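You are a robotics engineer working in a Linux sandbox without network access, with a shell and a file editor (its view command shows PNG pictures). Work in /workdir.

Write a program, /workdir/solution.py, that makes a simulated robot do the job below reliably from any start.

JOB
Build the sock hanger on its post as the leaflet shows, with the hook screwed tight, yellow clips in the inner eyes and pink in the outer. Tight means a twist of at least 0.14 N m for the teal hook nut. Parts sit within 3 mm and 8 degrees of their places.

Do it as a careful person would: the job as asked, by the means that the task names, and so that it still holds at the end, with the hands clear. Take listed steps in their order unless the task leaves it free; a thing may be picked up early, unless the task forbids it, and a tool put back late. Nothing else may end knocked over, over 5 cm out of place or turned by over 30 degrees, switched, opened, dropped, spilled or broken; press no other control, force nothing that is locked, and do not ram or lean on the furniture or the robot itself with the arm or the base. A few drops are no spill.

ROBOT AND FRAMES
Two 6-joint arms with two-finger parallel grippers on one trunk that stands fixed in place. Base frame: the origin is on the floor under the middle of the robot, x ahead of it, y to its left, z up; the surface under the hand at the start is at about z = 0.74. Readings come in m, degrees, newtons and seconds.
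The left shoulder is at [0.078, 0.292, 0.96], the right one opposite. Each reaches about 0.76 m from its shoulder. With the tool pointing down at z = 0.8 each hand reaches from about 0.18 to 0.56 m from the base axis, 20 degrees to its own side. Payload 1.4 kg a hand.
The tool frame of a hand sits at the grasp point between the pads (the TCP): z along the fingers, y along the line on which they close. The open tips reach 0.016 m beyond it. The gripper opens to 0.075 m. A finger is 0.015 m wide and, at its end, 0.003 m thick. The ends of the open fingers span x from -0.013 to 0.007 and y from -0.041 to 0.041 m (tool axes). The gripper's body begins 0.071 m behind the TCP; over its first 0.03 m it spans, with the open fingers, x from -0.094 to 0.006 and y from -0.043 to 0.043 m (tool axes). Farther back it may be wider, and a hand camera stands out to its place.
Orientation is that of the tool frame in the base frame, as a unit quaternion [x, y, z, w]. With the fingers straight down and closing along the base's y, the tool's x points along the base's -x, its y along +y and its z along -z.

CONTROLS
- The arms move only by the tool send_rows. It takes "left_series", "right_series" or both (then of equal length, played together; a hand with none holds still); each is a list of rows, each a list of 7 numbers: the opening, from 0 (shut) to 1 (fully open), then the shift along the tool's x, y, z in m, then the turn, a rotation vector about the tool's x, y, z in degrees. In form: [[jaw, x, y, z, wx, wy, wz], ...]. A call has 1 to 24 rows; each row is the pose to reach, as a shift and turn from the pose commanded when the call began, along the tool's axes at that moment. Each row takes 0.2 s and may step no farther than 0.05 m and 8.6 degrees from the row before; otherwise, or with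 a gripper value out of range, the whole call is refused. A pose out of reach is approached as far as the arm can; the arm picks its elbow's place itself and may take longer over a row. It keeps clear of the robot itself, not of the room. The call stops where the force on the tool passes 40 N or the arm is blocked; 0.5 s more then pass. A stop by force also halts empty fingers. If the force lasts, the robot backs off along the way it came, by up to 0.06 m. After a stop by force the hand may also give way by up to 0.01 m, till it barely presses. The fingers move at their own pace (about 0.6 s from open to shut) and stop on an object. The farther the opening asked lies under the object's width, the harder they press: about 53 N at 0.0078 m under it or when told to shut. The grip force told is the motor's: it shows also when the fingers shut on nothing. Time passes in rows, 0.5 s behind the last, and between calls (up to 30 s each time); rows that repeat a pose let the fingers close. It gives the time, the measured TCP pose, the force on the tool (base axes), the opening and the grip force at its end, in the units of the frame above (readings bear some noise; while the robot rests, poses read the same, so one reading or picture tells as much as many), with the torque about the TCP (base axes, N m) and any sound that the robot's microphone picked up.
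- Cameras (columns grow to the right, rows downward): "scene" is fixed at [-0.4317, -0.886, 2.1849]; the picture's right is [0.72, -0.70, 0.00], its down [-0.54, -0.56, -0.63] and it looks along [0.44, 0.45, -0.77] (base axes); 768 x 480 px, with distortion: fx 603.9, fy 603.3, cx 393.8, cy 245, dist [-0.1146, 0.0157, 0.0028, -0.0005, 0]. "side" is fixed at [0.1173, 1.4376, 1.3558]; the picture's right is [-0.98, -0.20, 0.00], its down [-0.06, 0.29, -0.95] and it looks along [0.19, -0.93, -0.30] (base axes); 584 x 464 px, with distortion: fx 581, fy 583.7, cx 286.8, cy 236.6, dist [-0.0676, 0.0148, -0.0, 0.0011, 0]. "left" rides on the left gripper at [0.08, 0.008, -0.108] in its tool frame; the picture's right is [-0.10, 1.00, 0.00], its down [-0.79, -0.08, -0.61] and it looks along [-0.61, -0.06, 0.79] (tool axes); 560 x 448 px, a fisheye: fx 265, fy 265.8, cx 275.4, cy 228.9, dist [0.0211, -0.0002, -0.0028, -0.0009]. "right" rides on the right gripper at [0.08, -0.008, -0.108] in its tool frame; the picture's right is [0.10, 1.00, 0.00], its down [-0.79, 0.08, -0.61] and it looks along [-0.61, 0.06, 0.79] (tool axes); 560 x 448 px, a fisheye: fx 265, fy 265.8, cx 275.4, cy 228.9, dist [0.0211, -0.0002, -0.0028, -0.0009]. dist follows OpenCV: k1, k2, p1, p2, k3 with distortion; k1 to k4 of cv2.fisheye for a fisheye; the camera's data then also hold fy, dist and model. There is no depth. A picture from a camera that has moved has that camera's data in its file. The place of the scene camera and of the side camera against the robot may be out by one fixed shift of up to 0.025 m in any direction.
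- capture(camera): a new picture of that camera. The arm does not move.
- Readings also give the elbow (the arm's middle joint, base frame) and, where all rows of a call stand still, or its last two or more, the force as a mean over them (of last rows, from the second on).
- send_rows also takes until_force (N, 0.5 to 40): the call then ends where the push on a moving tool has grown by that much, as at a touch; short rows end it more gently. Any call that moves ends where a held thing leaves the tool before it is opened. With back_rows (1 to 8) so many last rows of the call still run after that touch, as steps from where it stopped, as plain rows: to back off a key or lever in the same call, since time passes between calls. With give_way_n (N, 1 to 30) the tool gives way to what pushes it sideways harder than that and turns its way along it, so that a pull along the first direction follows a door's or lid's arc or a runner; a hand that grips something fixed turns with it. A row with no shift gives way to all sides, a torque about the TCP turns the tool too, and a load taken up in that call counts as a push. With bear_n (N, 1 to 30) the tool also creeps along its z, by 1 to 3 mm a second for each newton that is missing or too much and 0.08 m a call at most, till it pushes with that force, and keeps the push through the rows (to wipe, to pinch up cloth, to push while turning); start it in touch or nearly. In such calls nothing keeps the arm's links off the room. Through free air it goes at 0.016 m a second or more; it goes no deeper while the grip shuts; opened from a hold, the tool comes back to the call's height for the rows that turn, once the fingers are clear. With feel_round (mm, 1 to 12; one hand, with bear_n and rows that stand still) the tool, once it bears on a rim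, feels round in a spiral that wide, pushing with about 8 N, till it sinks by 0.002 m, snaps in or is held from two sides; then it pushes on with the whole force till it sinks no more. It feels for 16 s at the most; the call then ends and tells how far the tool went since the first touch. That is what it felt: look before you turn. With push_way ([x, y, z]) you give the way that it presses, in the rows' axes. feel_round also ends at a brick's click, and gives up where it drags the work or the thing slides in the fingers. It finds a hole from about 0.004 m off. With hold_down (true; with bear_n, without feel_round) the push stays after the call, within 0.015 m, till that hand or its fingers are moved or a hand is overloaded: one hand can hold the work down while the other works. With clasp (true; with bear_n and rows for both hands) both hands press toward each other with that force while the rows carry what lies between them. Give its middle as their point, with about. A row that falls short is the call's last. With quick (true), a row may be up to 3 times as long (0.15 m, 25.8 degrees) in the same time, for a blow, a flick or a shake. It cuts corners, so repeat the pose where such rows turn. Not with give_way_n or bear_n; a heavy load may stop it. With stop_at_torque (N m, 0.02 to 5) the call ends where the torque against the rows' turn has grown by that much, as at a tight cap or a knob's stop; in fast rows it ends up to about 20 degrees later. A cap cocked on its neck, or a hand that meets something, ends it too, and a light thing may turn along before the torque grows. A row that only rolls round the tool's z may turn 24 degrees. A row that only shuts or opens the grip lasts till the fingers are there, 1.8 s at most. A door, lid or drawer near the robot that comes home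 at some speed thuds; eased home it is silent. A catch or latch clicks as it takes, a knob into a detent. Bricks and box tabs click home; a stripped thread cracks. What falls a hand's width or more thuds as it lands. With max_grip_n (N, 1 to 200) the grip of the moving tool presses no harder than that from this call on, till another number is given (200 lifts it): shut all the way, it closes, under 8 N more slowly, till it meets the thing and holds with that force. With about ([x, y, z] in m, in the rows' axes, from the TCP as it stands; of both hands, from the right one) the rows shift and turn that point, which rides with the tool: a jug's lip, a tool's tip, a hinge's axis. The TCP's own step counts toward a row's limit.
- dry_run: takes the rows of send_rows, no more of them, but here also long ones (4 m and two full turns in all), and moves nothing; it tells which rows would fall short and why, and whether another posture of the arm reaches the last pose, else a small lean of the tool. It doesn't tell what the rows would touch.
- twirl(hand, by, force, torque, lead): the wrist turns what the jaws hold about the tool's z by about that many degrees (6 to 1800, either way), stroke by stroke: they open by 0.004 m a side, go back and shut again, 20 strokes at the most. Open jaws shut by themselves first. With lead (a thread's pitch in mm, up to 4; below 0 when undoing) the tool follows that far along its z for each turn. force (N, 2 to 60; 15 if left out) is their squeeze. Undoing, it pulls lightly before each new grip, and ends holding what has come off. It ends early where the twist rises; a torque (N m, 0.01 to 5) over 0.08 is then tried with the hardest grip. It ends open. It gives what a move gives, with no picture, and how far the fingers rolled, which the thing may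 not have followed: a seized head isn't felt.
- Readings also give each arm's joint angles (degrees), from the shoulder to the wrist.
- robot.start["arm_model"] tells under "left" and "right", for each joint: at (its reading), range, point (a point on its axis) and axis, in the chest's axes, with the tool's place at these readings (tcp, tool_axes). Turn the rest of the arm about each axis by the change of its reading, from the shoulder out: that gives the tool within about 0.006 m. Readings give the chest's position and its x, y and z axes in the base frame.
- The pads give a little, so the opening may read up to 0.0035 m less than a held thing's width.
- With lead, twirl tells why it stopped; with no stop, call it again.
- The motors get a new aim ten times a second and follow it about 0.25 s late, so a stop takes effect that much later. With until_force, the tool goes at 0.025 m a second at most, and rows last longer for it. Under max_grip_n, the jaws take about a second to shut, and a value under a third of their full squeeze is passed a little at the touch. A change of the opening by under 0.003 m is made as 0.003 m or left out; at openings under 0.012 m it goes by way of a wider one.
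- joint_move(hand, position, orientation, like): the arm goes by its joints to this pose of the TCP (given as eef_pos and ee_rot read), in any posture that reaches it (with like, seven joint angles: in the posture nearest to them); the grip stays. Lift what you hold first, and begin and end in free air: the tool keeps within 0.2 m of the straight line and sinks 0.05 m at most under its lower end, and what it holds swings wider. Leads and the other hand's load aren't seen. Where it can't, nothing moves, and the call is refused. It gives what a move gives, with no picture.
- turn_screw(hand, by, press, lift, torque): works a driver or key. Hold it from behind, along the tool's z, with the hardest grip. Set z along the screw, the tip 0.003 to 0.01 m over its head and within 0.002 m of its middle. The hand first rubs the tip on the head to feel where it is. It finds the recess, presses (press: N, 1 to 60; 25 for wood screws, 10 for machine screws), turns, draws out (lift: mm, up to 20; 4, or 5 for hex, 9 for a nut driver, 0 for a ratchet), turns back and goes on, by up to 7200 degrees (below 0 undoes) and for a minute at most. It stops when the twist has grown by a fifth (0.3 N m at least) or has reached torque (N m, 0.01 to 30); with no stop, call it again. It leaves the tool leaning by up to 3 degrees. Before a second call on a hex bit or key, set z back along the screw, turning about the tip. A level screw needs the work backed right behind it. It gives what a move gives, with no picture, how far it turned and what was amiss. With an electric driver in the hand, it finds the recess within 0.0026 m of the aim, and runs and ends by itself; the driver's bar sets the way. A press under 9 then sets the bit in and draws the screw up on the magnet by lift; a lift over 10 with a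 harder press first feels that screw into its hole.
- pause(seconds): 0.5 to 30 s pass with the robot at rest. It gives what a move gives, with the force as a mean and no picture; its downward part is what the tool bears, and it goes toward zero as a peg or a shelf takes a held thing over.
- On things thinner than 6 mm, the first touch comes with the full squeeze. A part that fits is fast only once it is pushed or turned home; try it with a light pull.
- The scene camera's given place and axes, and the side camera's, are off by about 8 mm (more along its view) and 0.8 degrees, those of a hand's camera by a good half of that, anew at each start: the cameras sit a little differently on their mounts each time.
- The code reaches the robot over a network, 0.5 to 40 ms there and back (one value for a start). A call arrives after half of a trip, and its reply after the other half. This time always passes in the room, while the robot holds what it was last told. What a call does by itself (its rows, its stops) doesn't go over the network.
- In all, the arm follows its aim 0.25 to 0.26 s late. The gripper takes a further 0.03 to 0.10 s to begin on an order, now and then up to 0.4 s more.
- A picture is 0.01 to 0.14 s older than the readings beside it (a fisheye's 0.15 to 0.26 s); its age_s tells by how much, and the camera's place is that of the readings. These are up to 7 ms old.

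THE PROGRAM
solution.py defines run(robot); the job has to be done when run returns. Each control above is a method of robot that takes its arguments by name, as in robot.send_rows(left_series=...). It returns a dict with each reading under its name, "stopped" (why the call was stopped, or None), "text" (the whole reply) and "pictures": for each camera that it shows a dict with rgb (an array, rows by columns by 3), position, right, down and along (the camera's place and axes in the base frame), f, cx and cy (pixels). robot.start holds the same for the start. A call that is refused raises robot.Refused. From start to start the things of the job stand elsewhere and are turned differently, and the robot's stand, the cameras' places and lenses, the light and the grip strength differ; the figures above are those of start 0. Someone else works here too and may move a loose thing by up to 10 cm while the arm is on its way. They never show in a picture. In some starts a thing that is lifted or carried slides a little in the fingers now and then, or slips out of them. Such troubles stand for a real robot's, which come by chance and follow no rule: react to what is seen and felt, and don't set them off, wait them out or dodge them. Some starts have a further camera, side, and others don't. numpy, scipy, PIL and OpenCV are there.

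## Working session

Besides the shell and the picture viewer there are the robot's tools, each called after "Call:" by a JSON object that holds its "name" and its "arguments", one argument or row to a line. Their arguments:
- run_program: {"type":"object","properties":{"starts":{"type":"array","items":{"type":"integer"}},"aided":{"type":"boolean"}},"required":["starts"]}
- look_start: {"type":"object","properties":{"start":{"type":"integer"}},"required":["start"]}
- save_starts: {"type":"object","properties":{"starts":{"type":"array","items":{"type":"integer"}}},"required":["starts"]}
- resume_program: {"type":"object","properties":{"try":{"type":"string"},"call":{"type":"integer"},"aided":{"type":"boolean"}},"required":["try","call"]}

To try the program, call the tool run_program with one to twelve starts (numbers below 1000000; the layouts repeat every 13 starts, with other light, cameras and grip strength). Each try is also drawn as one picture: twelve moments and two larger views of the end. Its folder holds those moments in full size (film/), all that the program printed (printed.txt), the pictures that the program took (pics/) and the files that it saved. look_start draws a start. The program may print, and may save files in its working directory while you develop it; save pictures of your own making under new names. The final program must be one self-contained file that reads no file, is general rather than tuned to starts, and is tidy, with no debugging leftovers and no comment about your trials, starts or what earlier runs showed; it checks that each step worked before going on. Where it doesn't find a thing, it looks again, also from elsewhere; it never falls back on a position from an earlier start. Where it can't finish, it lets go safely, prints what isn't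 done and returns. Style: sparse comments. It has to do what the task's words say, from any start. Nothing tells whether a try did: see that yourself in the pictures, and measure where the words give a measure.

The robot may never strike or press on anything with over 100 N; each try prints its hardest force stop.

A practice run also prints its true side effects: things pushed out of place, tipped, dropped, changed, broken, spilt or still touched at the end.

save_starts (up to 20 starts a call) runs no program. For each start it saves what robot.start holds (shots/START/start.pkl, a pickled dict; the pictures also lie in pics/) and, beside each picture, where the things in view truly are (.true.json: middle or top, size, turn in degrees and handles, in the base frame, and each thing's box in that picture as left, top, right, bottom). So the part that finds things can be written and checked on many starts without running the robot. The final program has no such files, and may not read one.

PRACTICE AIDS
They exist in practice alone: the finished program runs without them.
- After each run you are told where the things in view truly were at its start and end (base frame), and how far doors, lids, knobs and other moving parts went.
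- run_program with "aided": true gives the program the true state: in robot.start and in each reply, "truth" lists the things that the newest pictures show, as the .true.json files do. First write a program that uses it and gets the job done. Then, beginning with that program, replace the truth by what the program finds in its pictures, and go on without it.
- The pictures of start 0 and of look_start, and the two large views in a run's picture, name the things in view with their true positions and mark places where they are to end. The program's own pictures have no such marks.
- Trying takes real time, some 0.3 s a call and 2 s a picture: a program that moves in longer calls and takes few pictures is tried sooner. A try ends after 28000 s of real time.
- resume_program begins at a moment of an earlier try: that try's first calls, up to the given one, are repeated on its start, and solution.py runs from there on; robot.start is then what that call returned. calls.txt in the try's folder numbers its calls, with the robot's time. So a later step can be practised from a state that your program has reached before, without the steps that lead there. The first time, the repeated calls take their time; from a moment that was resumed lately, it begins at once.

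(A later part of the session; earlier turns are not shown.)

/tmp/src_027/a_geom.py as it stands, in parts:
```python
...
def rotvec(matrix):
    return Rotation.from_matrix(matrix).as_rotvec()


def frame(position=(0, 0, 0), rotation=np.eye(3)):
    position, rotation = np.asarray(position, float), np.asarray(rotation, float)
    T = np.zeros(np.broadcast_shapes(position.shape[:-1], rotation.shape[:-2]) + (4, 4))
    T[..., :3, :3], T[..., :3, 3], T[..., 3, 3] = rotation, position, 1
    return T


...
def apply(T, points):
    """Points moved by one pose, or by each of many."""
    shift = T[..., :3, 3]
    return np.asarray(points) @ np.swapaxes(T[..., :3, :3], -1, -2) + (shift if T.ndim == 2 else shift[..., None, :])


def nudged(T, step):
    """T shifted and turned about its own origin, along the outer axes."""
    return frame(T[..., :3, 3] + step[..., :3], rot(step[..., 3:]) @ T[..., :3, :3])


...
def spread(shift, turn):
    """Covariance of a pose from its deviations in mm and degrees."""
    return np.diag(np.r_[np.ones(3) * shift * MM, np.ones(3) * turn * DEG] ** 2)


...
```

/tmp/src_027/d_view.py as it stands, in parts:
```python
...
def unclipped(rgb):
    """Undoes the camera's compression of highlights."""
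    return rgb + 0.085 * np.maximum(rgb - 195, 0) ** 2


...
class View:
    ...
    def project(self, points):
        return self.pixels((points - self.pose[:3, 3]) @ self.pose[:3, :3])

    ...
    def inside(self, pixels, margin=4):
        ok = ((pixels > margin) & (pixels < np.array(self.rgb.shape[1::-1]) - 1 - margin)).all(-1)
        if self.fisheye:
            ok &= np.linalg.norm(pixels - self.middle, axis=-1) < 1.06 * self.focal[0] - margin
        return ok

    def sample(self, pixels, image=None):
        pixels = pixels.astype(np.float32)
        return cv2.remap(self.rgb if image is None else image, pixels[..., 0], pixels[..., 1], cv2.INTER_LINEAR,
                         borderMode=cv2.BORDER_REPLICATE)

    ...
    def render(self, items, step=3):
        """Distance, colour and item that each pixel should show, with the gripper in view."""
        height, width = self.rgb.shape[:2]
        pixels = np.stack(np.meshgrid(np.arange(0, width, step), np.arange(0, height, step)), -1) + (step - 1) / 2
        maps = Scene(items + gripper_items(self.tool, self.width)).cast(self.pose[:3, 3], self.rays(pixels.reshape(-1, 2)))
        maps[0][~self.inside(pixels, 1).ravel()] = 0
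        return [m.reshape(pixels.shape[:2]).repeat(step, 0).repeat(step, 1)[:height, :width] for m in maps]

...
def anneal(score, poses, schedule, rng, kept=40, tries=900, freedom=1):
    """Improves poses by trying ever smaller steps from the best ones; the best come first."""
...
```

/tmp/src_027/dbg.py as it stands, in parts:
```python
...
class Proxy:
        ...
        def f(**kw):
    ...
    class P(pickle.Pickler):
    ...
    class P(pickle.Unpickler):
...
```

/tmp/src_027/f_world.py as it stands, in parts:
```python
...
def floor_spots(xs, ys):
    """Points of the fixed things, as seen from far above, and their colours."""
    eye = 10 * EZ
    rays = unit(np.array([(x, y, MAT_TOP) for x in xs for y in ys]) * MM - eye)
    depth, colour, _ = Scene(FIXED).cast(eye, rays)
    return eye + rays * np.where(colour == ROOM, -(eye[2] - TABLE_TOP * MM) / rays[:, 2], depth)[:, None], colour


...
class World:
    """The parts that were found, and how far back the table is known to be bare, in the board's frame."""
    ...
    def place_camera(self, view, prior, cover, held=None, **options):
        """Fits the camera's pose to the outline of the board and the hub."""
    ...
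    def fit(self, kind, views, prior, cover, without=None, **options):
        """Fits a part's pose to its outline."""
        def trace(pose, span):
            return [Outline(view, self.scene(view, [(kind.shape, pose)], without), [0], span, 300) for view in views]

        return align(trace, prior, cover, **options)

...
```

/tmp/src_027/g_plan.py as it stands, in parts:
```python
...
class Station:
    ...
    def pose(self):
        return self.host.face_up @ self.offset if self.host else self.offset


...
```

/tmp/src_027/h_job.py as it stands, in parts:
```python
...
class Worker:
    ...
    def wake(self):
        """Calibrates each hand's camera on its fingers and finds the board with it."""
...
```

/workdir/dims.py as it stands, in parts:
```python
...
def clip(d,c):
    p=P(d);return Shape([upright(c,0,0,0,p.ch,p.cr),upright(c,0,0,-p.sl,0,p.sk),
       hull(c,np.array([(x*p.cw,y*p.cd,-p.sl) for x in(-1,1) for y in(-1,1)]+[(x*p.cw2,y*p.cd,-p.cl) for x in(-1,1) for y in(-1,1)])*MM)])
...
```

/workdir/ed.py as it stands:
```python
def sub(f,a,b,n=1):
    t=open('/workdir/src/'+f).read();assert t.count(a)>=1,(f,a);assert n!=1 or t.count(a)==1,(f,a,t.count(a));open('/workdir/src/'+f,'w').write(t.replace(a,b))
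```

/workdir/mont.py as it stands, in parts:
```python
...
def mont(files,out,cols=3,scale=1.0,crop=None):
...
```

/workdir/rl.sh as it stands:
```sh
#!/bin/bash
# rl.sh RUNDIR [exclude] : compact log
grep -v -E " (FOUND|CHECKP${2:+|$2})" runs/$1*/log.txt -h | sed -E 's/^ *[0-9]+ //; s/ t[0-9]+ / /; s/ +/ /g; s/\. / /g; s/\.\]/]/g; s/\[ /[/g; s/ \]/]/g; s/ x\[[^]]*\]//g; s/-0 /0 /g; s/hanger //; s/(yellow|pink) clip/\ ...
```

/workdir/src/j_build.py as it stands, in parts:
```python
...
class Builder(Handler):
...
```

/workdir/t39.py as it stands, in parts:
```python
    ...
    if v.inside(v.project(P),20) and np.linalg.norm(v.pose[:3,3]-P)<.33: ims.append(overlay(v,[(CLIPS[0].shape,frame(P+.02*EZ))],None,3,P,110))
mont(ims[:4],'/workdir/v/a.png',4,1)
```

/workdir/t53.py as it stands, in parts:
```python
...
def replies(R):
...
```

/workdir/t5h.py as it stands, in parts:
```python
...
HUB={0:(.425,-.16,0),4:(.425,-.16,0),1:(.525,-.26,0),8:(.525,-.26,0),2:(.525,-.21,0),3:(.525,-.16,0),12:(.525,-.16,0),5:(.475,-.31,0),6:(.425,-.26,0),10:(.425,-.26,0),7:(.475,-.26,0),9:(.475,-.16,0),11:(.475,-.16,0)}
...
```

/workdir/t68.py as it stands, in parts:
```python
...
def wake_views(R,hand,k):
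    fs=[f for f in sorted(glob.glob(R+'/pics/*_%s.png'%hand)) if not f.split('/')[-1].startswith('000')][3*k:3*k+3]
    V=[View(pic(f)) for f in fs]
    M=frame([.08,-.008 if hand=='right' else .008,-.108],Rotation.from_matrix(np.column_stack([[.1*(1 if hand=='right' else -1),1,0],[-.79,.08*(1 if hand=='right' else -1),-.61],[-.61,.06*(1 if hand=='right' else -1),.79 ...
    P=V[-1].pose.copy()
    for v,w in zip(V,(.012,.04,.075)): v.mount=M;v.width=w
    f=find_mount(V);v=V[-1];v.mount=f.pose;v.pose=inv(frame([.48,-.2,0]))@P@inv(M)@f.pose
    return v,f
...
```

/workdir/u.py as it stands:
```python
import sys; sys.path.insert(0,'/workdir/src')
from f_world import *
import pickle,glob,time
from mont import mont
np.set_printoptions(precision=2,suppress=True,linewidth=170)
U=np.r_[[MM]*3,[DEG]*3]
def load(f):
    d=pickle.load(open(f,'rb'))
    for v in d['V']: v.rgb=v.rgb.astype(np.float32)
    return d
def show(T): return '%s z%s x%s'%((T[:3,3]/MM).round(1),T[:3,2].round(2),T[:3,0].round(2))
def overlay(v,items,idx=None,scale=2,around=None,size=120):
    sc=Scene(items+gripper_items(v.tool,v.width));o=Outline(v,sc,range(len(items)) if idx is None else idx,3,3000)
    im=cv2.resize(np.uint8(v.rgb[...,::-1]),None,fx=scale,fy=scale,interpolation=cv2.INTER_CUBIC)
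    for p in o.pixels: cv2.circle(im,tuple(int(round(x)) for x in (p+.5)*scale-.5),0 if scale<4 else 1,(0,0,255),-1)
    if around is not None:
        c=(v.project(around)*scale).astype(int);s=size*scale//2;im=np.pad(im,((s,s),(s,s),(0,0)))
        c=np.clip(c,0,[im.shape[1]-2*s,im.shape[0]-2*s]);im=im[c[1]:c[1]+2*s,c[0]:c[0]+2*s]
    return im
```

```bash
cd /workdir; head -c 2500 runs/028_start168/replies.txt; sed -n 110,184p src/a_geom.py
```

```text
--- 1 send_rows {} 
 t: 1.8
left_eef_pos: [0.3202, 0.2304, 1.0257]
left_ee_rot: [0.001, 1.0, -0.007, 0.004]
left_contact_force: [0.2, 1.3, -0.7]
left_torque: [-0.01, 0.0, -0.03]
left_width: 0.0751
left_grip_force: 0.0
left_joint angles: [12.5, 9.0, 0.0, 84.3, 86.0, 89.3, 12.4]
left_elbow: [0.1201, 0.2871, 1.2211]
right_eef_pos: [0.3421, -0.4994, 0.9898]
right_ee_rot: [0.004, 1.0, -0.012, 0.004]
right_contact_force: [1.1, -1.2, 0.5]
right_torque: [-0.01, -0.03, -0.05]
right_width: 0.0751
right_grip_force: 0.0
right_joint angles: [-31.1, 23.9, 0.0, 73.2, 81.7, 91.0, -30.6]
right_elbow: [0.1689, -0.3662, 1.2009]
right joints allow a turn about the tool's z of: [150.0, -90.0]
chest position: [-0.0002, -0.0001, 0.96]
chest axes: [[1.0, 0.0, 0.0], [0.0, 1.0, 0.0], [0.0, 0.0, 1.0]]
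--- 2 send_rows {} 
 t: 4.7
left_eef_pos: [0.2425, 0.5172, 1.0254]
left_ee_rot: [-0.422, 0.903, 0.036, 0.07]
left_contact_force: [1.7, 1.8, 0.6]
left_torque: [-0.04, 0.04, 0.02]
left_width: 0.0751
left_grip_force: 0.1
left_joint angles: [-49.8, 4.7, 0.0, 88.5, 77.8, 90.4, 0.3]
left_elbow: [0.0871, 0.332, 1.2231]
right_eef_pos: [0.342, -0.4994, 0.99]
right_ee_rot: [0.004, 1.0, -0.012, 0.004]
right_contact_force: [1.2, -1.0, -1.3]
right_torque: [0.0, 0.0, -0.01]
right_width: 0.0751
right_grip_force: 0.0
right_joint angles: [-31.1, 23.9, 0.0, 73.2, 81.7, 90.9, -30.6]
right_elbow: [0.1689, -0.3662, 1.2009]
left joints allow a turn about the tool's z of: [120.0, -120.0]
chest position: [-0.0002, -0.0001, 0.96]
chest axes: [[1.0, 0.0, 0.0], [0.0, 1.0, 0.0], [0.0, 0.0, 1.0]]
--- 3 send_rows {} 
 t: 7.0
left_eef_pos: [0.2425, 0.5171, 1.0254]
left_ee_rot: [-0.422, 0.903, 0.036, 0.07]
left_contact_force: [1.6, 1.8, 2.0]
left_torque: [-0.03, 0.01, 0.03]
left_width: 0.0751
left_grip_force: 0.1
left_joint angles: [-49.8, 4.7, 0.0, 88.5, 77.8, 90.4, 0.3]
left_elbow: [0.0871, 0.332, 1.2231]
right_eef_pos: [0.3595, -0.3007, 0.9702]
right_ee_rot: [-0.003, 0.999, 0.002, 0.043]
right_contact_force: [3.1, -0.6, 1.2]
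right_torque: [0.02, 0.01, 0.05]
right_width: 0.0751
right_grip_force: 0.0
right_joint angles: [-0.2, 10.9, 0.0, 94.1, 69.9, 89.8, -0.5]
right_elbow: [0.1303, -0.3001, 1.2192]
right joints allow a turn about the tool's z of: [120.0, -120.0]
chest position: [-0.0002, -0.0001, 0.96]
chest axes: [[1.0, 0.0, 0.0], [0.0, 1.0, 0.0], [0.0, 0.0, 1.0]]
--- 4 send_rows {} 
 t: 8.2
left_eef_pos: [0.2425, 0.5171, 1.0253]
left_ee_rot: [-0.422, 0.903, 0.036, 0.07]
left_contact_force: [1.6, 2.1, 1.2]
left_meLINKS = np.array([[0.02, 0, 0], [0, 0, 0.264], [-0.06, 0, 0.245], [0, 0, 0.074], [0, 0, 0],
                  [0.044, 0, 0.1663]])
LIMITS = np.radians([[-110, 110], [-60, 115], [21, 170], [-87, 87], [-85, 85], [-117, 117]])
TRUE_LIMITS = np.radians([[-120, 120], [-80, 118], [0, 175], [-91, 91], [-88, 88], [-119, 119]])


def chain(hand, q):
    """Frames at the six joints and at the TCP."""
    q = np.asarray(q)
    frames = [frame(SHOULDER[hand] + np.zeros(q.shape[:-1] + (3,)))]
    for i in range(6):
        frames.append(frames[-1] @ spin(AXES[i], q[..., i]) @ frame(LINKS[i]))
    return frames


def forward(hand, q):
    return chain(hand, q)[-1]


def jacobian(hand, q):
    frames = chain(hand, q)
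    axes = np.array([F[:3, :3] @ axis for F, axis in zip(frames, AXES)])
    levers = frames[-1][:3, 3] - np.array([F[:3, 3] for F in frames[:6]])
    return np.hstack([np.cross(axes, levers), axes]).T


def inverse(hand, T):
    """Joint angles for TCP poses; out of reach, the elbow comes out more than straight."""
    R = T[..., :3, :3]
    wrist = T[..., :3, 3] - R @ LINKS[5] - SHOULDER[hand]
    swing = np.arctan2(wrist[..., 1], wrist[..., 0])
    R = spin(EZ, -swing)[..., :3, :3] @ R
    pitch = np.arctan2(R[..., 0, 2], R[..., 2, 2]) % (2 * math.pi)
    out = np.hypot(wrist[..., 0], wrist[..., 1]) - LINKS[0, 0] - LINKS[3, 2] * np.sin(pitch)
    up = wrist[..., 2] - LINKS[3, 2] * np.cos(pitch)
    upper, fore = np.linalg.norm(LINKS[1:3], axis=1)
    cosine = (out ** 2 + up ** 2 - upper ** 2 - fore ** 2) / (2 * upper * fore)
    bend, beyond = np.arccos(np.clip(cosine, -1, 1)), np.arccosh(np.maximum(cosine, 1))
    lift = np.arctan2(out, up) - np.arctan2(fore * np.sin(bend), upper + fore * np.cos(bend))
    elbow = bend + math.atan2(-LINKS[2, 0], LINKS[2, 2])
    return np.stack([swing, lift, elbow - beyond, pitch - lift - elbow, -np.arcsin(np.clip(R[..., 1, 2], -1, 1)),
                     np.arctan2(R[..., 1, 0], R[..., 1, 1])], axis=-1)


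def slack(q, limits=LIMITS):
    """Angle left to the nearest joint limit."""
    return np.minimum(q - limits[:, 0], limits[:, 1] - q).min(axis=-1)


def trunk_room(tools):
    """Room between the hand and the robot's own stand and shoulders."""
    spheres = np.array([(-34, 25, -48, 36), (-34, -25, -48, 36), (94, 0, -123, 5), (8, 39, 8, 2), (8, -39, 8, 2)]) * MM
    x, y, z = np.moveaxis(apply(tools, spheres[:, :3]), -1, 0)
    stand = np.linalg.norm(np.maximum([x - 0.164, abs(y) - 0.435, z - 0.865], 0), axis=0)
    shoulder = np.linalg.norm([x - 0.06, abs(y) - 0.3, np.maximum(z - 0.975, 0)], axis=0) - 0.063
    return (np.minimum(stand, shoulder) - spheres[:, 3]).min(-1)


def weight_torques(hand, q):
    frames = chain(hand, q)
    origins = [F[:3, 3] for F in frames]
    masses = [(1, 1.3, (origins[1] + origins[2]) / 2), (2, 1.0, (origins[2] + origins[3]) / 2),
              (3, 0.45, origins[4]), (5, 0.9, apply(frames[6], [-0.044, 0, -0.1]))]
    moments = [sum(mass * (centre - origins[j]) for link, mass, centre in masses if link >= j) for j in range(6)]
    return np.array([frames[j][:3, :3] @ AXES[j] @ skew(9.81 * EZ) @ moments[j] for j in range(6)])


def read_joints(reply, hand):
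    """Joint angles, sharpened by the finer reading of the TCP."""
    q = np.radians(np.delete(reply[hand + "_joint angles"], 2)) - [0, 0, 0, 0, math.pi / 2, 0]
    if hand == "left":
        q *= [-1, 1, 1, 1, -1, -1]
    J = jacobian(hand, q)[:3]
    miss = reply[hand + "_eef_pos"] - forward(hand, q)[:3, 3]
    return q + J.T @ np.linalg.solve(J @ J.T + 0.1 ** 2 * np.eye(3), miss)
```

```bash
cd /workdir; cat > replay.py <<'E'
"""Robot stand-in that plays back a run's replies and pictures (needs shots/START)."""
from u import *
import json,re,os
def pic(f):
    p=json.load(open(f[:-4]+'.json'));p['rgb']=cv2.imread(f)[...,::-1].copy();return p
class Replay:
    class Refused(Exception): pass
    def __init__(s,R):
        n=R.split('start')[-1];s.start=pickle.load(open('/workdir/shots/%s/start.pkl'%n,'rb'));s.R={};s.c=0
        for b in open(R+'/replies.txt').read().split('--- ')[1:]:
            d={'stopped':None,'text':b}
            for l in b.split('\n')[1:]:
                k,_,v=l.strip().partition(': ')
                try: d[k]=json.loads(v)
                except: pass
            s.R[int(b.split()[0])]=d
        s.P=[f for f in sorted(glob.glob(R+'/pics/*.png')) if not f.split('/')[-1].startswith('000')]
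    def capture(s,camera): s.c+=1;return {'pictures':{camera:pic(s.P.pop(0))}}
    def send_rows(s,**k): s.c+=1;return s.R[s.c]
    joint_move=send_rows
E
cat > t69.py <<'E'
from replay import *
from j_build import *
import h_job
R=os.path.abspath(glob.glob('runs/'+sys.argv[1])[0]);os.makedirs('/tmp/rp',exist_ok=True);os.chdir('/tmp/rp');ims=[]
old=h_job.rough_camera;oldm=h_job.find_mount
def rc(v,c,rng):
    p=v.pose;r=old(v,c,rng);print(show(p),np.sqrt(np.diag(c))/U,'\n ->',show(r));v.pose=r;ims.append(overlay(v,FIXED,scale=1));v.pose=p;return r
def fm(V):
    m=V[0].mount;f=oldm(V);print('mount',f.share,f.count,gap(f.pose,m)/U,[v.width for v in V]);return f
h_job.rough_camera=rc;h_job.find_mount=fm
b=Builder(Replay(R))
try: b.wake()
except Exception as e: print(repr(e))
mont(ims,'/workdir/v/a.png',2,1)
E
python3 t69.py 028_start168
```

```text
mount 0.967741935483871 390 [ 4.71  2.39 -5.46  0.04  0.09 -0.07] [0.0116, 0.0394, 0.0745]
[-218.2 -106.4 1071.3] z[ 0.66  0.06 -0.75] x[-0.1   0.99 -0.  ] [70.99 92.09 14.77  3.17  4.98  5.92] 
 -> [  -9.8 -150.3 1095. ] z[ 0.81  0.1  -0.57] x[-0.1   0.99  0.03]
mount 0.9876237623762376 399 [ 0.04  0.07 -0.46  0.04  0.13  0.  ] [0.0116, 0.0398, 0.0748]
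[-216.8   12.6 1070.3] z[ 0.65  0.05 -0.76] x[-0.1   1.   -0.02] [71.56 92.19 15.65  3.43  4.82  5.92] 
 -> [   3.4 -133.  1090.2] z[ 0.8   0.1  -0.59] x[-0.09  0.99  0.04]
mount 0.9800995024875622 394 [-0.28 -0.12  0.37 -0.01 -0.03 -0.04] [0.0116, 0.0394, 0.0745]
[-217.8 -204.2 1070.4] z[ 0.65  0.07 -0.75] x[-0.1   0.99 -0.  ] [71.51 92.15 15.53  3.36  4.87  5.92] 
 -> [  21.9 -144.5 1113.9] z[ 0.75  0.09 -0.65] x[-0.1   0.99  0.01]
Mishap('the work board was not found')
```

View /workdir/v/a.png

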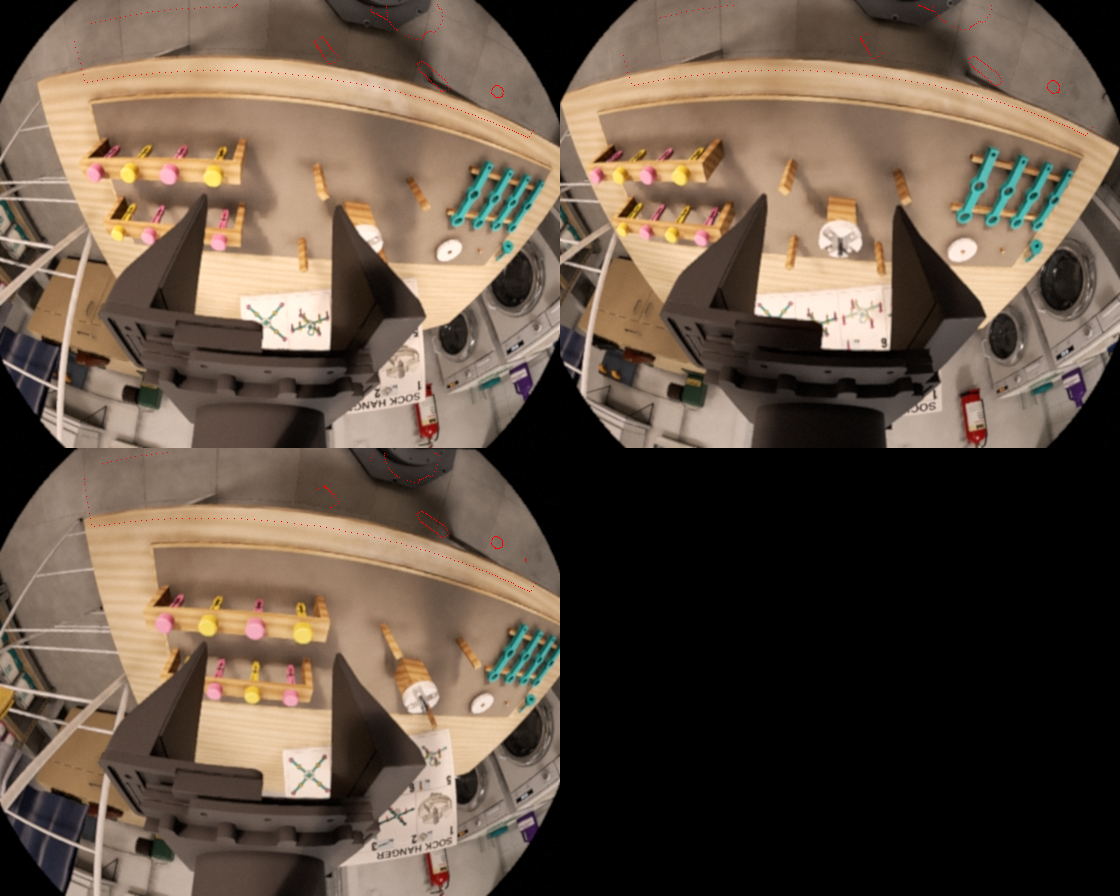

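```bash
cd /workdir; cat > t70.py <<'E'
"""collect first views (true camera pose known from the fit) and start pictures with a found pose"""
from u import *
from j_build import *
from t5h import HUB as HUBS
out=[]
for R in sorted(glob.glob('runs/02[1-8]_*')):
    for f in sorted(glob.glob(R+'/views/*.pkl'))[:2]:
        try: v=pickle.load(open(f,'rb'))
        except Exception as e: continue
        if getattr(v,'placed',0) and v.pose[2,3]>1.03: out.append((f,int(R.split('start')[1]),v))
import t68
for k in range(3):
    v,f=t68.wake_views('runs/028_start168','right',k);v.pose=inv(frame([.525,-.16,0]))@frame([.48,-.2,0])@v.pose
    W=World();fit=W.place_camera(v,v.pose,spread(15,4));fit=W.place_camera(v,fit.pose,spread(12,2.5));print(fit.share);v.pose=fit.pose;v.rgb=np.uint8(v.rgb)
    if fit.share>.7: out.append(('168_%d'%k,168,v))
print(len(out));pickle.dump(out,open('/tmp/wake.pkl','wb'))
for f,n,v in out:
    v.rgb=np.float32(v.rgb);c=v.render([(s,T) for s,T in FIXED],6)[1];m=[np.median(v.rgb[c==k],0) for k in (GREY,WOOD)]
    sp=v.project(np.array([(x,y,740) for x in (-290,-260) for y in range(-300,300,30)])*MM);sp=sp[v.inside(sp)].astype(int);m.append(np.median(v.rgb[sp[:,1],sp[:,0]],0))
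    print(f[5:25],*[x.astype(int) for x in m],np.array([(x[0]-x[2])/(x.sum()/3+10) for x in m]))
E
python3 t70.py
```

```text
0.7724867724867724
0.7983193277310925
0.7636849132176236
41
022_start0/views/000 [146 135 130] [223 201 182] [-9223372036854775808 -9223372036854775808 -9223372036854775808] [0.11 0.19  nan]
022_start0/views/001 [134 131 126] [200 188 170] [-9223372036854775808 -9223372036854775808 -9223372036854775808] [0.06 0.15  nan]
022_start10/views/00 [135 125 110] [205 187 153] [-9223372036854775808 -9223372036854775808 -9223372036854775808] [0.19 0.27  nan]
022_start10/views/00 [114 111  96] [186 170 139] [-9223372036854775808 -9223372036854775808 -9223372036854775808] [0.15 0.27  nan]
022_start3/views/000 [155 144 120] [199 183 147] [153 148 130] [0.23 0.28 0.15]
022_start3/views/001 [158 152 128] [228 213 178] [128 124 111] [0.19 0.23 0.13]
022_start7/views/000 [171 164 150] [237 222 196] [149 150 148] [0.12 0.18 0.01]
022_start7/views/001 [149 150 137] [215 208 184] [164 168 161] [0.07 0.15 0.02]
023_start3/views/000 [155 144 120] [199 183 147] [153 148 130] [0.23 0.28 0.15]
023_start3/views/001 [158 151 128] [228 213 178] [128 123 109] [0.19 0.23 0.15]
023_start4/views/000 [120 114 110] [191 178 160] [-9223372036854775808 -9223372036854775808 -9223372036854775808] [0.08 0.17  nan]
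023_start4/views/001 [144 140 131] [240 219 191] [-9223372036854775808 -9223372036854775808 -9223372036854775808] [0.09 0.22  nan]
023_start7/views/000 [171 164 150] [237 223 196] [147 149 148] [ 0.12  0.18 -0.01]
023_start7/views/001 [149 151 138] [216 208 184] [162 167 159] [0.07 0.15 0.02]
023_start9/views/000 [107  96  87] [180 160 133] [109 104 102] [0.19 0.28 0.06]
023_start9/views/001 [103 111 107] [176 176 156] [119 127 133] [-0.03  0.11 -0.1 ]
026_start132/views/0 [167 160 138] [214 203 174] [160 158 143] [0.18 0.19 0.1 ]
026_start132/views/0 [158 154 131] [212 198 168] [165 159 144] [0.17 0.22 0.13]
026_start135/views/0 [148 143 133] [211 197 175] [150 152 151] [ 0.1   0.18 -0.01]
026_start135/views/0 [135 134 127] [195 183 166] [-9223372036854775808 -9223372036854775808 -9223372036854775808] [0.06 0.15  nan]
026_start136/views/0 [138 125 104] [217 195 154] [-9223372036854775808 -9223372036854775808 -9223372036854775808] [0.26 0.32  nan]
026_start136/views/0 [125 126 107] [216 204 165] [-9223372036854775808 -9223372036854775808 -9223372036854775808] [0.14 0.25  nan]
026_start138/views/0 [150 138 115] [205 187 149] [143 136 120] [0.24 0.29 0.16]
026_start138/views/0 [155 146 125] [220 201 169] [154 143 131] [0.2  0.25 0.15]
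027_start144/views/0 [152 129 111] [223 186 151] [130 118 109] [0.29 0.37 0.16]
027_start144/views/0 [142 139 128] [207 196 173] [116 117 115] [0.1  0.17 0.  ]
027_start145/views/0 [152 138 129] [212 189 167] [137 129 130] [0.15 0.23 0.05]
027_start145/views/0 [141 137 130] [207 191 171] [141 135 134] [0.08 0.18 0.05]
027_start149/views/0 [142 130 118] [213 192 165] [-9223372036854775808 -9223372036854775808 -9223372036854775808] [0.17 0.24  nan]
027_start149/views/0 [122 123 115] [197 187 165] [-9223372036854775808 -9223372036854775808 -9223372036854775808] [0.05 0.17  nan]
027_start154/views/0 [134 125 112] [206 190 163] [-9223372036854775808 -9223372036854775808 -9223372036854775808] [0.16 0.22  nan]
027_start154/views/0 [127 125 113] [194 185 160] [-9223372036854775808 -9223372036854775808 -9223372036854775808] [0.11 0.18  nan]
028_start159/views/0 [141 138 129] [200 190 168] [113 117 117] [ 0.08  0.16 -0.03]
028_start159/views/0 [143 142 132] [204 193 169] [144 142 141] [0.07 0.18 0.02]
028_start163/views/0 [144 134 123] [215 195 167] [114 113 112] [0.15 0.24 0.02]
028_start163/views/0 [144 138 128] [223 204 178] [154 148 145] [0.11 0.21 0.06]
028_start164/views/0 [183 186 180] [232 227 209] [157 165 168] [ 0.02  0.1  -0.06]
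028_start164/views/0 [153 157 149] [203 199 183] [121 127 127] [ 0.02  0.1  -0.04]
 [158 128 103] [219 181 137] [127 111  98] [0.39 0.43 0.24]
 [153 126 102] [206 170 129] [130 113  99] [0.37 0.43 0.25]
 [149 120  97] [206 169 128] [106  88  74] [0.39 0.44 0.32]
numpy/_core/fromnumeric.py:3860: RuntimeWarning: Mean of empty slice.
  return _methods._mean(a, axis=axis, dtype=dtype,
numpy/_core/_methods.py:136: RuntimeWarning: invalid value encountered in divide
  ret = um.true_divide(
/workdir/t70.py:20: RuntimeWarning: invalid value encountered in cast
  print(f[5:25],*[x.astype(int) for x in m],np.array([(x[0]-x[2])/(x.sum()/3+10) for x in m]))
```

```bash
cd /workdir; cat > t71.py <<'E'
from u import *
from j_build import *
import copy
D=pickle.load(open('/tmp/wake.pkl','rb'))[::1]
spots, colour = floor_spots(np.arange(-295, 180, 30), np.arange(-570, 571, 30))
def rough(view, cover, rng, var, wp):
    expected = [np.select([colour == WOOD, colour == ROOM], [1, floor], mat) for floor, mat in ((0, 0.4), (0.3, 0))]
    shown = (view.render([])[0] > 0.3).astype(np.float32)
    if var==0: images = [np.clip(view.rgb @ np.float32([1, 1, -2]), 0, 110), view.rgb[..., 0]]
    else:
        rgb=unclipped(view.rgb) if var==2 else view.rgb
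        rgb=rgb/np.float32(np.percentile(rgb[shown>0],40,axis=0))
        y=rgb@np.float32([1,1,-2]);images=[np.clip(y,*np.percentile(y[shown>0],[10,92])).astype(np.float32),view.rgb[...,0]]
        if var==3: images=images[1:];expected=expected[1:]
    Wt=np.linalg.inv(cover)
    def score(poses, blur):
        pixels = view.pixels(apply(inv(poses), spots))
        weight = view.sample(pixels, shown) * view.inside(pixels) + 1e-6
        total = 0
        for image, model in zip(images, expected):
            pair = [view.sample(pixels, cv2.GaussianBlur(image, (0, 0), blur)), model + 0 * weight]
            pair = [v - np.average(v, axis=1, weights=weight)[:, None] for v in pair]
            sums = [(weight * pair[i] * pair[j]).sum(1) for i, j in ((0, 1), (0, 0), (1, 1))]
            total = total + sums[0] / np.sqrt(sums[1] * sums[2] + 1e-9)
        d=np.c_[(poses-view.pose)[:,:3,3],rotvec(poses[:,:3,:3]@view.pose[:3,:3].T)]
        return total * weight.mean(1) ** 0.3-wp*(d@Wt*d).sum(1)
    poses = nudged(view.pose, rng.multivariate_normal(np.zeros(6), cover, 3000))
    return anneal(score, poses, [(25, 2, 6), (15, 1.5, 5), (10, 1, 4), (6, 0.7, 3), (4, 0.4, 2)], rng, tries=600)[0][0]
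for var,wp in eval(sys.argv[1]):
    rng=np.random.default_rng(1);E=[]
    for f,n,v0 in D:
      for rep in range(2):
        v=copy.copy(v0);v.rgb=np.float32(v.rgb)
        if rep:
            g=rng.uniform(.75,1.2)*np.array([1,1,1])*np.exp(rng.uniform(-.12,.12)*np.array([1,0,-1]));x=unclipped(v.rgb)*g
            t=np.arange(256.);v.rgb=np.float32(np.interp(x,unclipped(t),t))
        v.pose=nudged(v0.pose,np.r_[rng.uniform(-70,70)*MM,rng.uniform(-120,120)*MM,rng.normal(0,8)*MM,rng.normal(0,2.5,3)*DEG])
        r=rough(v,spread((71,92,15),(3.3,5,6)),np.random.default_rng(0),var,wp);P=np.array([(x,y,749) for x in (-165,125) for y in (-100,100)])*MM+[0,v0.pose[1,3],0]
        e=v0.pixels(apply(inv(r),P))-v0.project(P);E.append((abs(e[:,1]).max(),abs(gap(r,v0.pose)[1])/MM))
    E=np.array(E);print(var,wp,'rows>15px',(E[:,0]>15).sum(),'>30',(E[:,0]>30).sum(),'median %.1f'%np.median(E[:,0]),'y>40',(E[:,1]>40).sum(),'y>150',(E[:,1]>150).sum(),len(E),flush=True)
E
export OMP_NUM_THREADS=1; timeout 570 python3 t71.py "[(0,0),(0,.01),(1,0),(1,.01),(1,.02)]" & timeout 570 python3 t71.py "[(2,0),(2,.01),(3,.005),(2,.02)]"; wait
```

```text
0 0 rows>15px 11 >30 7 median 5.1 y>40 23 y>150 1 82
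2 0 rows>15px 4 >30 3 median 4.5 y>40 14 y>150 0 82
0 0.01 rows>15px 8 >30 5 median 4.7 y>40 15 y>150 0 82
2 0.01 rows>15px 1 >30 1 median 4.0 y>40 6 y>150 0 82
3 0.005 rows>15px 7 >30 4 median 4.7 y>40 16 y>150 0 82
1 0 rows>15px 15 >30 10 median 5.5 y>40 29 y>150 4 82
2 0.02 rows>15px 0 >30 0 median 4.0 y>40 6 y>150 0 82
1 0.01 rows>15px 7 >30 3 median 4.7 y>40 12 y>150 0 82
1 0.02 rows>15px 4 >30 1 median 4.5 y>40 11 y>150 0 82
```

```bash
cd /workdir; python3 - <<'E'
from ed import sub
sub('f_world.py','''    images = [np.clip(view.rgb @ np.float32([1, 1, -2]), 0, 110), view.rgb[..., 0]]
    shown = (view.render([])[0] > 0.3).astype(np.float32)
''','''    shown = (view.render([])[0] > 0.3).astype(np.float32)
    rgb = unclipped(view.rgb)
    warmth = rgb @ ([1, 1, -2] / np.percentile(rgb[shown > 0], 40, axis=0))
    images = [np.float32(np.clip(warmth, *np.percentile(warmth[shown > 0], [10, 92]))), view.rgb[..., 0]]
''')
sub('f_world.py','''        return total * weight.mean(1) ** 0.3
''','''        steps = np.c_[(poses - view.pose)[:, :3, 3], rotvec(poses[:, :3, :3] @ view.pose[:3, :3].T)]
        return total * weight.mean(1) ** 0.3 - 0.02 * (steps @ np.linalg.inv(cover) * steps).sum(1)
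''')
E
python3 t69.py 028_start168; grep -h " board " runs/02[3-8]*/log.txt | sed 's/np.float64//g; s/[()]//g' | cut -c1-150 | awk '{$1="";print}' | sort -u | head -50
```

```text
mount 0.967741935483871 390 [ 4.71  2.39 -5.46  0.04  0.09 -0.07] [0.0116, 0.0394, 0.0745]
[-218.2 -106.4 1071.3] z[ 0.66  0.06 -0.75] x[-0.1   0.99 -0.  ] [70.99 92.09 14.77  3.17  4.98  5.92] 
 -> [-251.9 -138.3 1083.2] z[ 0.66  0.02 -0.75] x[-0.06  1.   -0.02]
KeyError(12)
 c16 t17 board [0.14, 0.13, 0.15, 0.12, 0.15, 0.13, 0.16, 0.15, 0.18, 0.16, 0.14, 0.15, 0.12, 0.15, 0.11, 0.18, 0.15] 33
 c16 t18 board [0.83] 508
 c16 t19 board [0.83] 578
 c16 t19 board [0.85] 479
 c16 t19 board [0.86] 621
 c16 t19 board [0.87] 637
 c16 t20 board [0.79] 560
 c16 t20 board [0.84] 568
 c16 t20 board [0.84] 578
 c16 t20 board [0.85] 594
 c16 t20 board [0.86] 559
 c16 t21 board [0.66, 0.65, 0.66, 0.32, 0.3, 0.24, 0.26, 0.22, 0.29, 0.21, 0.18, 0.17, 0.19, 0.17, 0.17, 0.19, 0.21] 463
 c16 t21 board [0.71, 0.72, 0.71, 0.32, 0.22, 0.23, 0.21, 0.22, 0.31, 0.22, 0.25, 0.21, 0.26, 0.14, 0.24, 0.19, 0.26] 516
 c16 t22 board [0.69, 0.69, 0.7, 0.69, 0.33, 0.2, 0.29, 0.2, 0.26, 0.2, 0.21, 0.19, 0.13, 0.09, 0.14, 0.13, 0.15] 484
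 c17 t20 board [0.85] 591
 c17 t22 board [0.85] 604
 c23 t23 PRINT Stopped: the work board was not found.
 c23 t23 board [0.23, 0.2, 0.19, 0.15, 0.22, 0.32, 0.22, 0.3, 0.2, 0.31, 0.17, 0.32, 0.18, 0.33, 0.17, 0.29, 0.2] 52
 c23 t28 board [0.7, 0.69, 0.7, 0.66, 0.36, 0.22, 0.25, 0.23, 0.25, 0.25, 0.2, 0.17, 0.19, 0.2, 0.14, 0.19, 0.14] 442
 c8 t10 board [0.85] 661
 c8 t8 board [0.25, 0.21, 0.68, 0.28, 0.69, 0.23, 0.68, 0.22, 0.32, 0.22, 0.23, 0.17, 0.33, 0.19, 0.23, 0.14, 0.2] 514
 c8 t8 board [0.31, 0.3, 0.83] 699
 c8 t8 board [0.7, 0.71, 0.7, 0.29, 0.34, 0.3, 0.23, 0.28, 0.26, 0.27, 0.3, 0.26, 0.24, 0.2, 0.23, 0.21, 0.19] 481
 c8 t8 board [0.79] 621
 c8 t8 board [0.79] 624
 c8 t8 board [0.81] 657
 c8 t9 board [0.35, 0.34, 0.35, 0.22, 0.84] 675
 c8 t9 board [0.39, 0.35, 0.83] 709
 c8 t9 board [0.73, 0.73, 0.73, 0.3, 0.35, 0.32, 0.29, 0.31, 0.27, 0.24, 0.33, 0.21, 0.25, 0.19, 0.25, 0.22, 0.18] 608
 c8 t9 board [0.79] 676
 c8 t9 board [0.81] 615
 c8 t9 board [0.82] 651
 c9 t10 board [0.23, 0.23, 0.24, 0.15, 0.23, 0.19, 0.22, 0.22, 0.21, 0.2, 0.16, 0.2, 0.19, 0.21, 0.21, 0.19, 0.22] 56
 c9 t11 board [0.33, 0.26, 0.78] 550
 c9 t9 board [0.83] 609
```

```bash
cd /workdir; ./rl.sh 028_start159 "look" | awk '{c=substr($1,2)+0; if(c>=76&&c<=345) print}' | grep -E "STEP|MISHAP|grip|odd|STOPPED|seat" | cut -c1-125; echo; ./rl.sh 028_start164 "look" | awk '{c=substr($1,2)+0; if(c>=30&&c<=345) print}' | grep -E "STEP|MISHAP|grip|odd|STOPPED|seat" | cut -c1-125
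```

```text
c77 seat [0.9 -0.1 -1 1.2 -0.2 -0.1] [0.2 0.6 1.8]
c80 odd at [-60 -331 770] tilt 19 head -103 5.8 room 0.5 [np.float64(9.0)]
c80 odd at [44 -160 767] tilt 6 head 86 2.2 room 0.3 [np.float64(3.6)]
c80 odd at [45 -160 766] tilt 1 head 91 1.7 room 0.5 [np.float64(3.6), np.float64(3.2)]
c80 odd at [45 -160 766] tilt 2 head 90 1.8 room 0.5 [np.float64(3.6), np.float64(3.2), np.float64(3.1)]
c80 odd at [45 -160 766] tilt 2 head 90 1.7 room 0.5 [np.float64(3.6), np.float64(3.2), np.float64(3.1), np.float64(3.0)]
c80 STEP pink [33.8 -204.2 759.4] z[-0.25 -0.96 0.1] right at [45 -160 766] tilt 2 head 90 c3.0 None
c94 MISHAP the hand was held up
c104 odd at [-60 -332 770] tilt 19 head -103 5.3 room 0.5 [np.float64(8.4)]
c104 odd at [-60 -334 770] tilt 20 head -103 5.5 room 0.5 [np.float64(8.4), np.float64(8.7)]
c104 odd at [45 -158 767] tilt 9 head 67 1.8 room 0.4 [np.float64(4.8)]
c104 odd at [45 -158 766] tilt 10 head 61 2.1 room 0.5 [np.float64(4.8), np.float64(6.2)]
c104 odd at [45 -158 766] tilt 8 head 70 1.8 room 0.5 [np.float64(4.8), np.float64(6.2), np.float64(4.2)]
c104 odd at [45 -158 766] tilt 9 head 67 1.7 room 0.5 [np.float64(4.8), np.float64(6.2), np.float64(4.2), np.float64(4.6)]
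c104 STEP pink [33.9 -204.2 760.8] z[-0.24 -0.97 0.11] right at [45 -158 766] tilt 8 head 70 c4.2 None
c113 grip 9.6 of 9.5 miss [0.9 1.2 -0.4]
c124 STEP pink [0.7 -115.6 761] z[-0.99 0.13 0.11] right at [-12 -114 771] tilt 34 head -8 c8.6 [15 -205 817] z[0 0 1]
c131 grip 19.8 of 21.2 miss [1.1 -1 -0.1]
c149 seat [0 -0.5 4 -1.4 -0.9 -0] [0 0.2 2.1]
c152 odd at [-60 -334 770] tilt 20 head -104 5.5 room 0.5 [np.float64(9.0)]
c152 odd at [-59 -331 771] tilt 19 head -104 5.5 room 0.7 [np.float64(9.0), np.float64(8.9)]
c152 STEP pink [-64.5 -340.7 760] z[0.24 0.97 0.1] right at [-59 -331 771] tilt 19 head -104 c8.9 None
c167 grip 19.8 of 21.2 miss [-0.4 0.8 -2.9]
c168 STOPPED stopped in row 5 (right hand): the held thing left the tool; the commanded pose is now the measured one
c169 MISHAP the hand was held up
c187 odd at [-58 -330 770] tilt 16 head -102 7.5 room 0.5 [np.float64(9.1)]
c187 odd at [-57 -327 773] tilt 16 head 91 8.5 room 0.5 [np.float64(9.1), np.float64(9.9)]
c187 STEP pink [-62.1 -337.7 759.5] z[0.23 0.97 0.08] right at [-58 -330 770] tilt 16 head -102 c9.1 None
c197 MISHAP the hand was held up
c206 odd at [-56 -356 769] tilt 14 head -102 3.3 room 0.9 [np.float64(4.8)]
c206 odd at [-49 -331 770] tilt 12 head 78 3.9 room 1.4 [np.float64(4.8), np.float64(5.2)]
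c206 STEP pink [-53.8 -340.6 759.6] z[0.3 0.95 0.09] right at [-56 -356 769] tilt 14 head -102 c4.8 None
c217 grip 13.8 of 12.2 miss [-0.7 4.4 -0.1]
c229 STEP pink [-130.3 -14.5 760.6] z[-0.84 -0.53 0.12] right at [-135 -17 772] tilt 3 head 32 c14.8 [-130.4 -65.7 759.2] z[-
c240 grip 20.2 of 21.2 miss [2.6 0.2 1.4]
c249 seat [-3.7 0.4 0.9 -0.1 0.6 0.1] [-0.6 0.4 5.4]
c252 STEP pink [-133.7 -65.3 760.5] z[-0.49 0.86 0.12] right at [-141 -52 770] tilt 23 head 120 c7.7 [-95 -367 817] z[0 0 1]
c260 grip 19.8 of 21.2 miss [-0.2 1.2 0.8]
c281 seat [-0.6 0.4 -0.3 -0.4 -0.6 0] [-0.2 -1 2.6]
c284 STEP arm [-135 256.3 759.4] z[0 0 1] right at [-108 256 771] tilt 20 head 0 c6.1 [14.2 14.2 817] z[0 0 1]
c292 grip 13.1 of 14.0 miss [-0.8 2.3 -0.8]
c307 seat [0.1 -0.6 0.1 -0.6 -0.1 0.1] [-0.5 0.4 0.3]
c310 STEP arm [-135 199.4 759.4] z[0 0 1] right at [-108 199 771] tilt 20 head 0 c6.1 [14.2 -14.2 817] z[0 0 1]
c313 MISHAP the hand was stopped: None
c320 STEP arm [-134.8 313.3 759.2] z[0 -0.01 1] right at [-110 313 774] tilt 30 head 0 c6.7 [14.2 -14.2 817] z[0 0 1]
c332 MISHAP the hand was held up
c339 STEP arm [-134.6 199.1 759.1] z[0 0.01 1] right at [-112 199 773] tilt 40 head 0 c6.9 [14.2 -14.2 817] z[0 0 1]

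c35 odd at [76 -295 769] tilt 29 head -25 1.8 room 0.3 [np.float64(4.5)]
c35 odd at [75 -295 770] tilt 30 head -22 1.6 room 0.3 [np.float64(4.5), np.float64(4.2)]
c35 odd at [74 -295 769] tilt 27 head -16 1.7 room 0.4 [np.float64(4.5), np.float64(4.2), np.float64(4.2)]
c35 odd at [75 -295 770] tilt 30 head -21 1.6 room 0.3 [np.float64(4.5), np.float64(4.2), np.float64(4.2), np.float64(3.9)]
c35 odd at [-62 -244 768] tilt 29 head -108 4.1 room -0.0 [np.float64(5.9)]
c35 odd at [-62 -245 769] tilt 27 head -107 4.4 room -0.1 [np.float64(5.9), np.float64(6.2)]
c35 odd at [-63 -248 769] tilt 30 head -107 5.2 room -0.2 [np.float64(5.9), np.float64(6.2), np.float64(6.7)]
c35 odd at [-62 -246 769] tilt 25 head -106 4.4 room -0.1 [np.float64(5.9), np.float64(6.2), np.float64(6.7), np.float64(6.1)
c35 STEP yellow [69.9 -293.5 759.8] z[0.82 -0.56 0.11] right at [75 -295 770] tilt 30 head -21 c3.9 None
c48 grip 20.0 of 21.2 miss [0.6 -0.3 -1.7]
c60 STEP yellow [-120.6 -4.3 760.2] z[0.05 -0.99 0.11] right at [-120 -19 769] tilt 24 head -87 c10.5 [15 -259 817] z[0 0 1]
c72 MISHAP the hand was held up
c81 STEP yellow [-120 -5.3 759.6] z[0.05 -0.99 0.1] right at [-119 -17 769] tilt 15 head -87 c13.9 [15 -259 817] z[0 0 1]
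c93 MISHAP the hand was held up
c101 STEP yellow [-124.7 -5.1 759.5] z[0.01 -1 0.09] right at [-125 -22 769] tilt 25 head -90 c15.7 [15 -259 817] z[0 0 1]
c115 grip 20.0 of 21.2 miss [-0.1 -2.3 3]
c138 seat [0.3 0.9 -0.5 0.1 0.3 -0] [-0.6 0.5 -0.7]
c141 odd at [-62 -245 769] tilt 27 head -108 4.6 room -0.0 [np.float64(6.2)]
c141 odd at [-62 -245 769] tilt 28 head -107 4.2 room -0.0 [np.float64(6.2), np.float64(6.0)]
c141 STEP pink [-59.3 -232.7 760] z[0.48 0.87 0.1] right at [-62 -245 769] tilt 28 head -107 c6.0 None
c154 grip 14.2 of 12.2 miss [1.6 1 -1.9]
c166 STEP pink [-144.2 -58.6 761.1] z[-0.35 -0.93 0.11] right at [-149 -72 770] tilt 24 head -110 c7.6 [-95 -259 817] z[0 0 1
c175 grip 20.2 of 21.2 miss [0.5 -1.3 1]
c189 seat [0 0.4 -0.1 -0.9 0.2 0.1] [0.2 -0.5 2]
c192 STEP arm [-134.5 255.9 759] z[0 0 1] right at [-108 256 771] tilt 20 head 0 c6.0 [14.2 14.2 817] z[0 0 1]
c201 grip 13.1 of 14.0 miss [1 0.6 -1.6]
c212 seat [0.4 0.8 1.7 0.1 0 -0.1] [0.1 -0.2 0.9]
c215 STEP arm [-134.6 198.6 759.1] z[0 0.01 1] right at [-108 199 771] tilt 20 head 0 c6.1 [14.2 -14.2 817] z[0 0 1]
c222 grip 13.1 of 14.0 miss [-0.2 -1.7 -0.5]
c232 seat [0.6 -1.4 -0.5 -0.5 1 -0.1] [-2.9 -0.1 0.9]
c235 STEP arm [-134.6 313.2 759.1] z[0 -0.02 1] right at [-56 313 771] tilt 20 head 0 c14.5 [-135 199 759] z[0 0 1]
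c242 grip 13.1 of 14.0 miss [0 -0.6 0.3]
c249 seat [0.3 -0.2 -0.2 0.1 -0.4 0] [0.4 0.5 0.4]
c252 STEP arm [-134.9 198.9 759.2] z[0 -0.01 1] right at [-48 199 771] tilt 1 head 0 c7.8 [-14.2 14.2 817] z[0 0 1]
c259 grip 13.3 of 14.0 miss [0.5 0.1 -0.3]
c275 seat [-0.6 -0.9 -1.1 -0.6 0.7 -0.2] [-1.4 0.1 4]
c278 STEP arm [-134.6 370.2 759] z[0 -0.01 1] left at [-104 370 777] tilt 0 head 0 c16.9 [-75 310.2 749] z[0 0 1]
c287 grip 13.0 of 14.0 miss [1.1 0.1 -0.3]
c288 STOPPED stopped in row 5 (left hand): the held thing left the tool; the commanded pose is now the measured one
c289 MISHAP the hand was held up
c303 STEP arm [-135.7 379 759] z[0 0.01 1] left at [-109 377 777] tilt 20 head -5 c17.7 [-75 245.2 749] z[0 0 1]
c310 grip 13.1 of 14.0 miss [0.1 0.4 0.3]
c317 seat [-0.1 1.6 -0.4 0 0.2 0.1] [2.4 -2.8 4.7]
c320 STEP arm [-81.6 248.1 749] z[0.01 0 1] right at [-80 223 766] tilt 1 head 93 c8.0 [-14.2 -14.2 817] z[0 0 1]
c326 MISHAP the hand was held up
c333 STEP arm [-81.4 248.2 749] z[-0.01 0 1] right at [-77 171 766] tilt 0 head 93 c9.7 [-14.2 -14.2 817] z[0 0 1]
c341 grip 13.1 of 14.0 miss [2.1 -0.8 -0.1]
```

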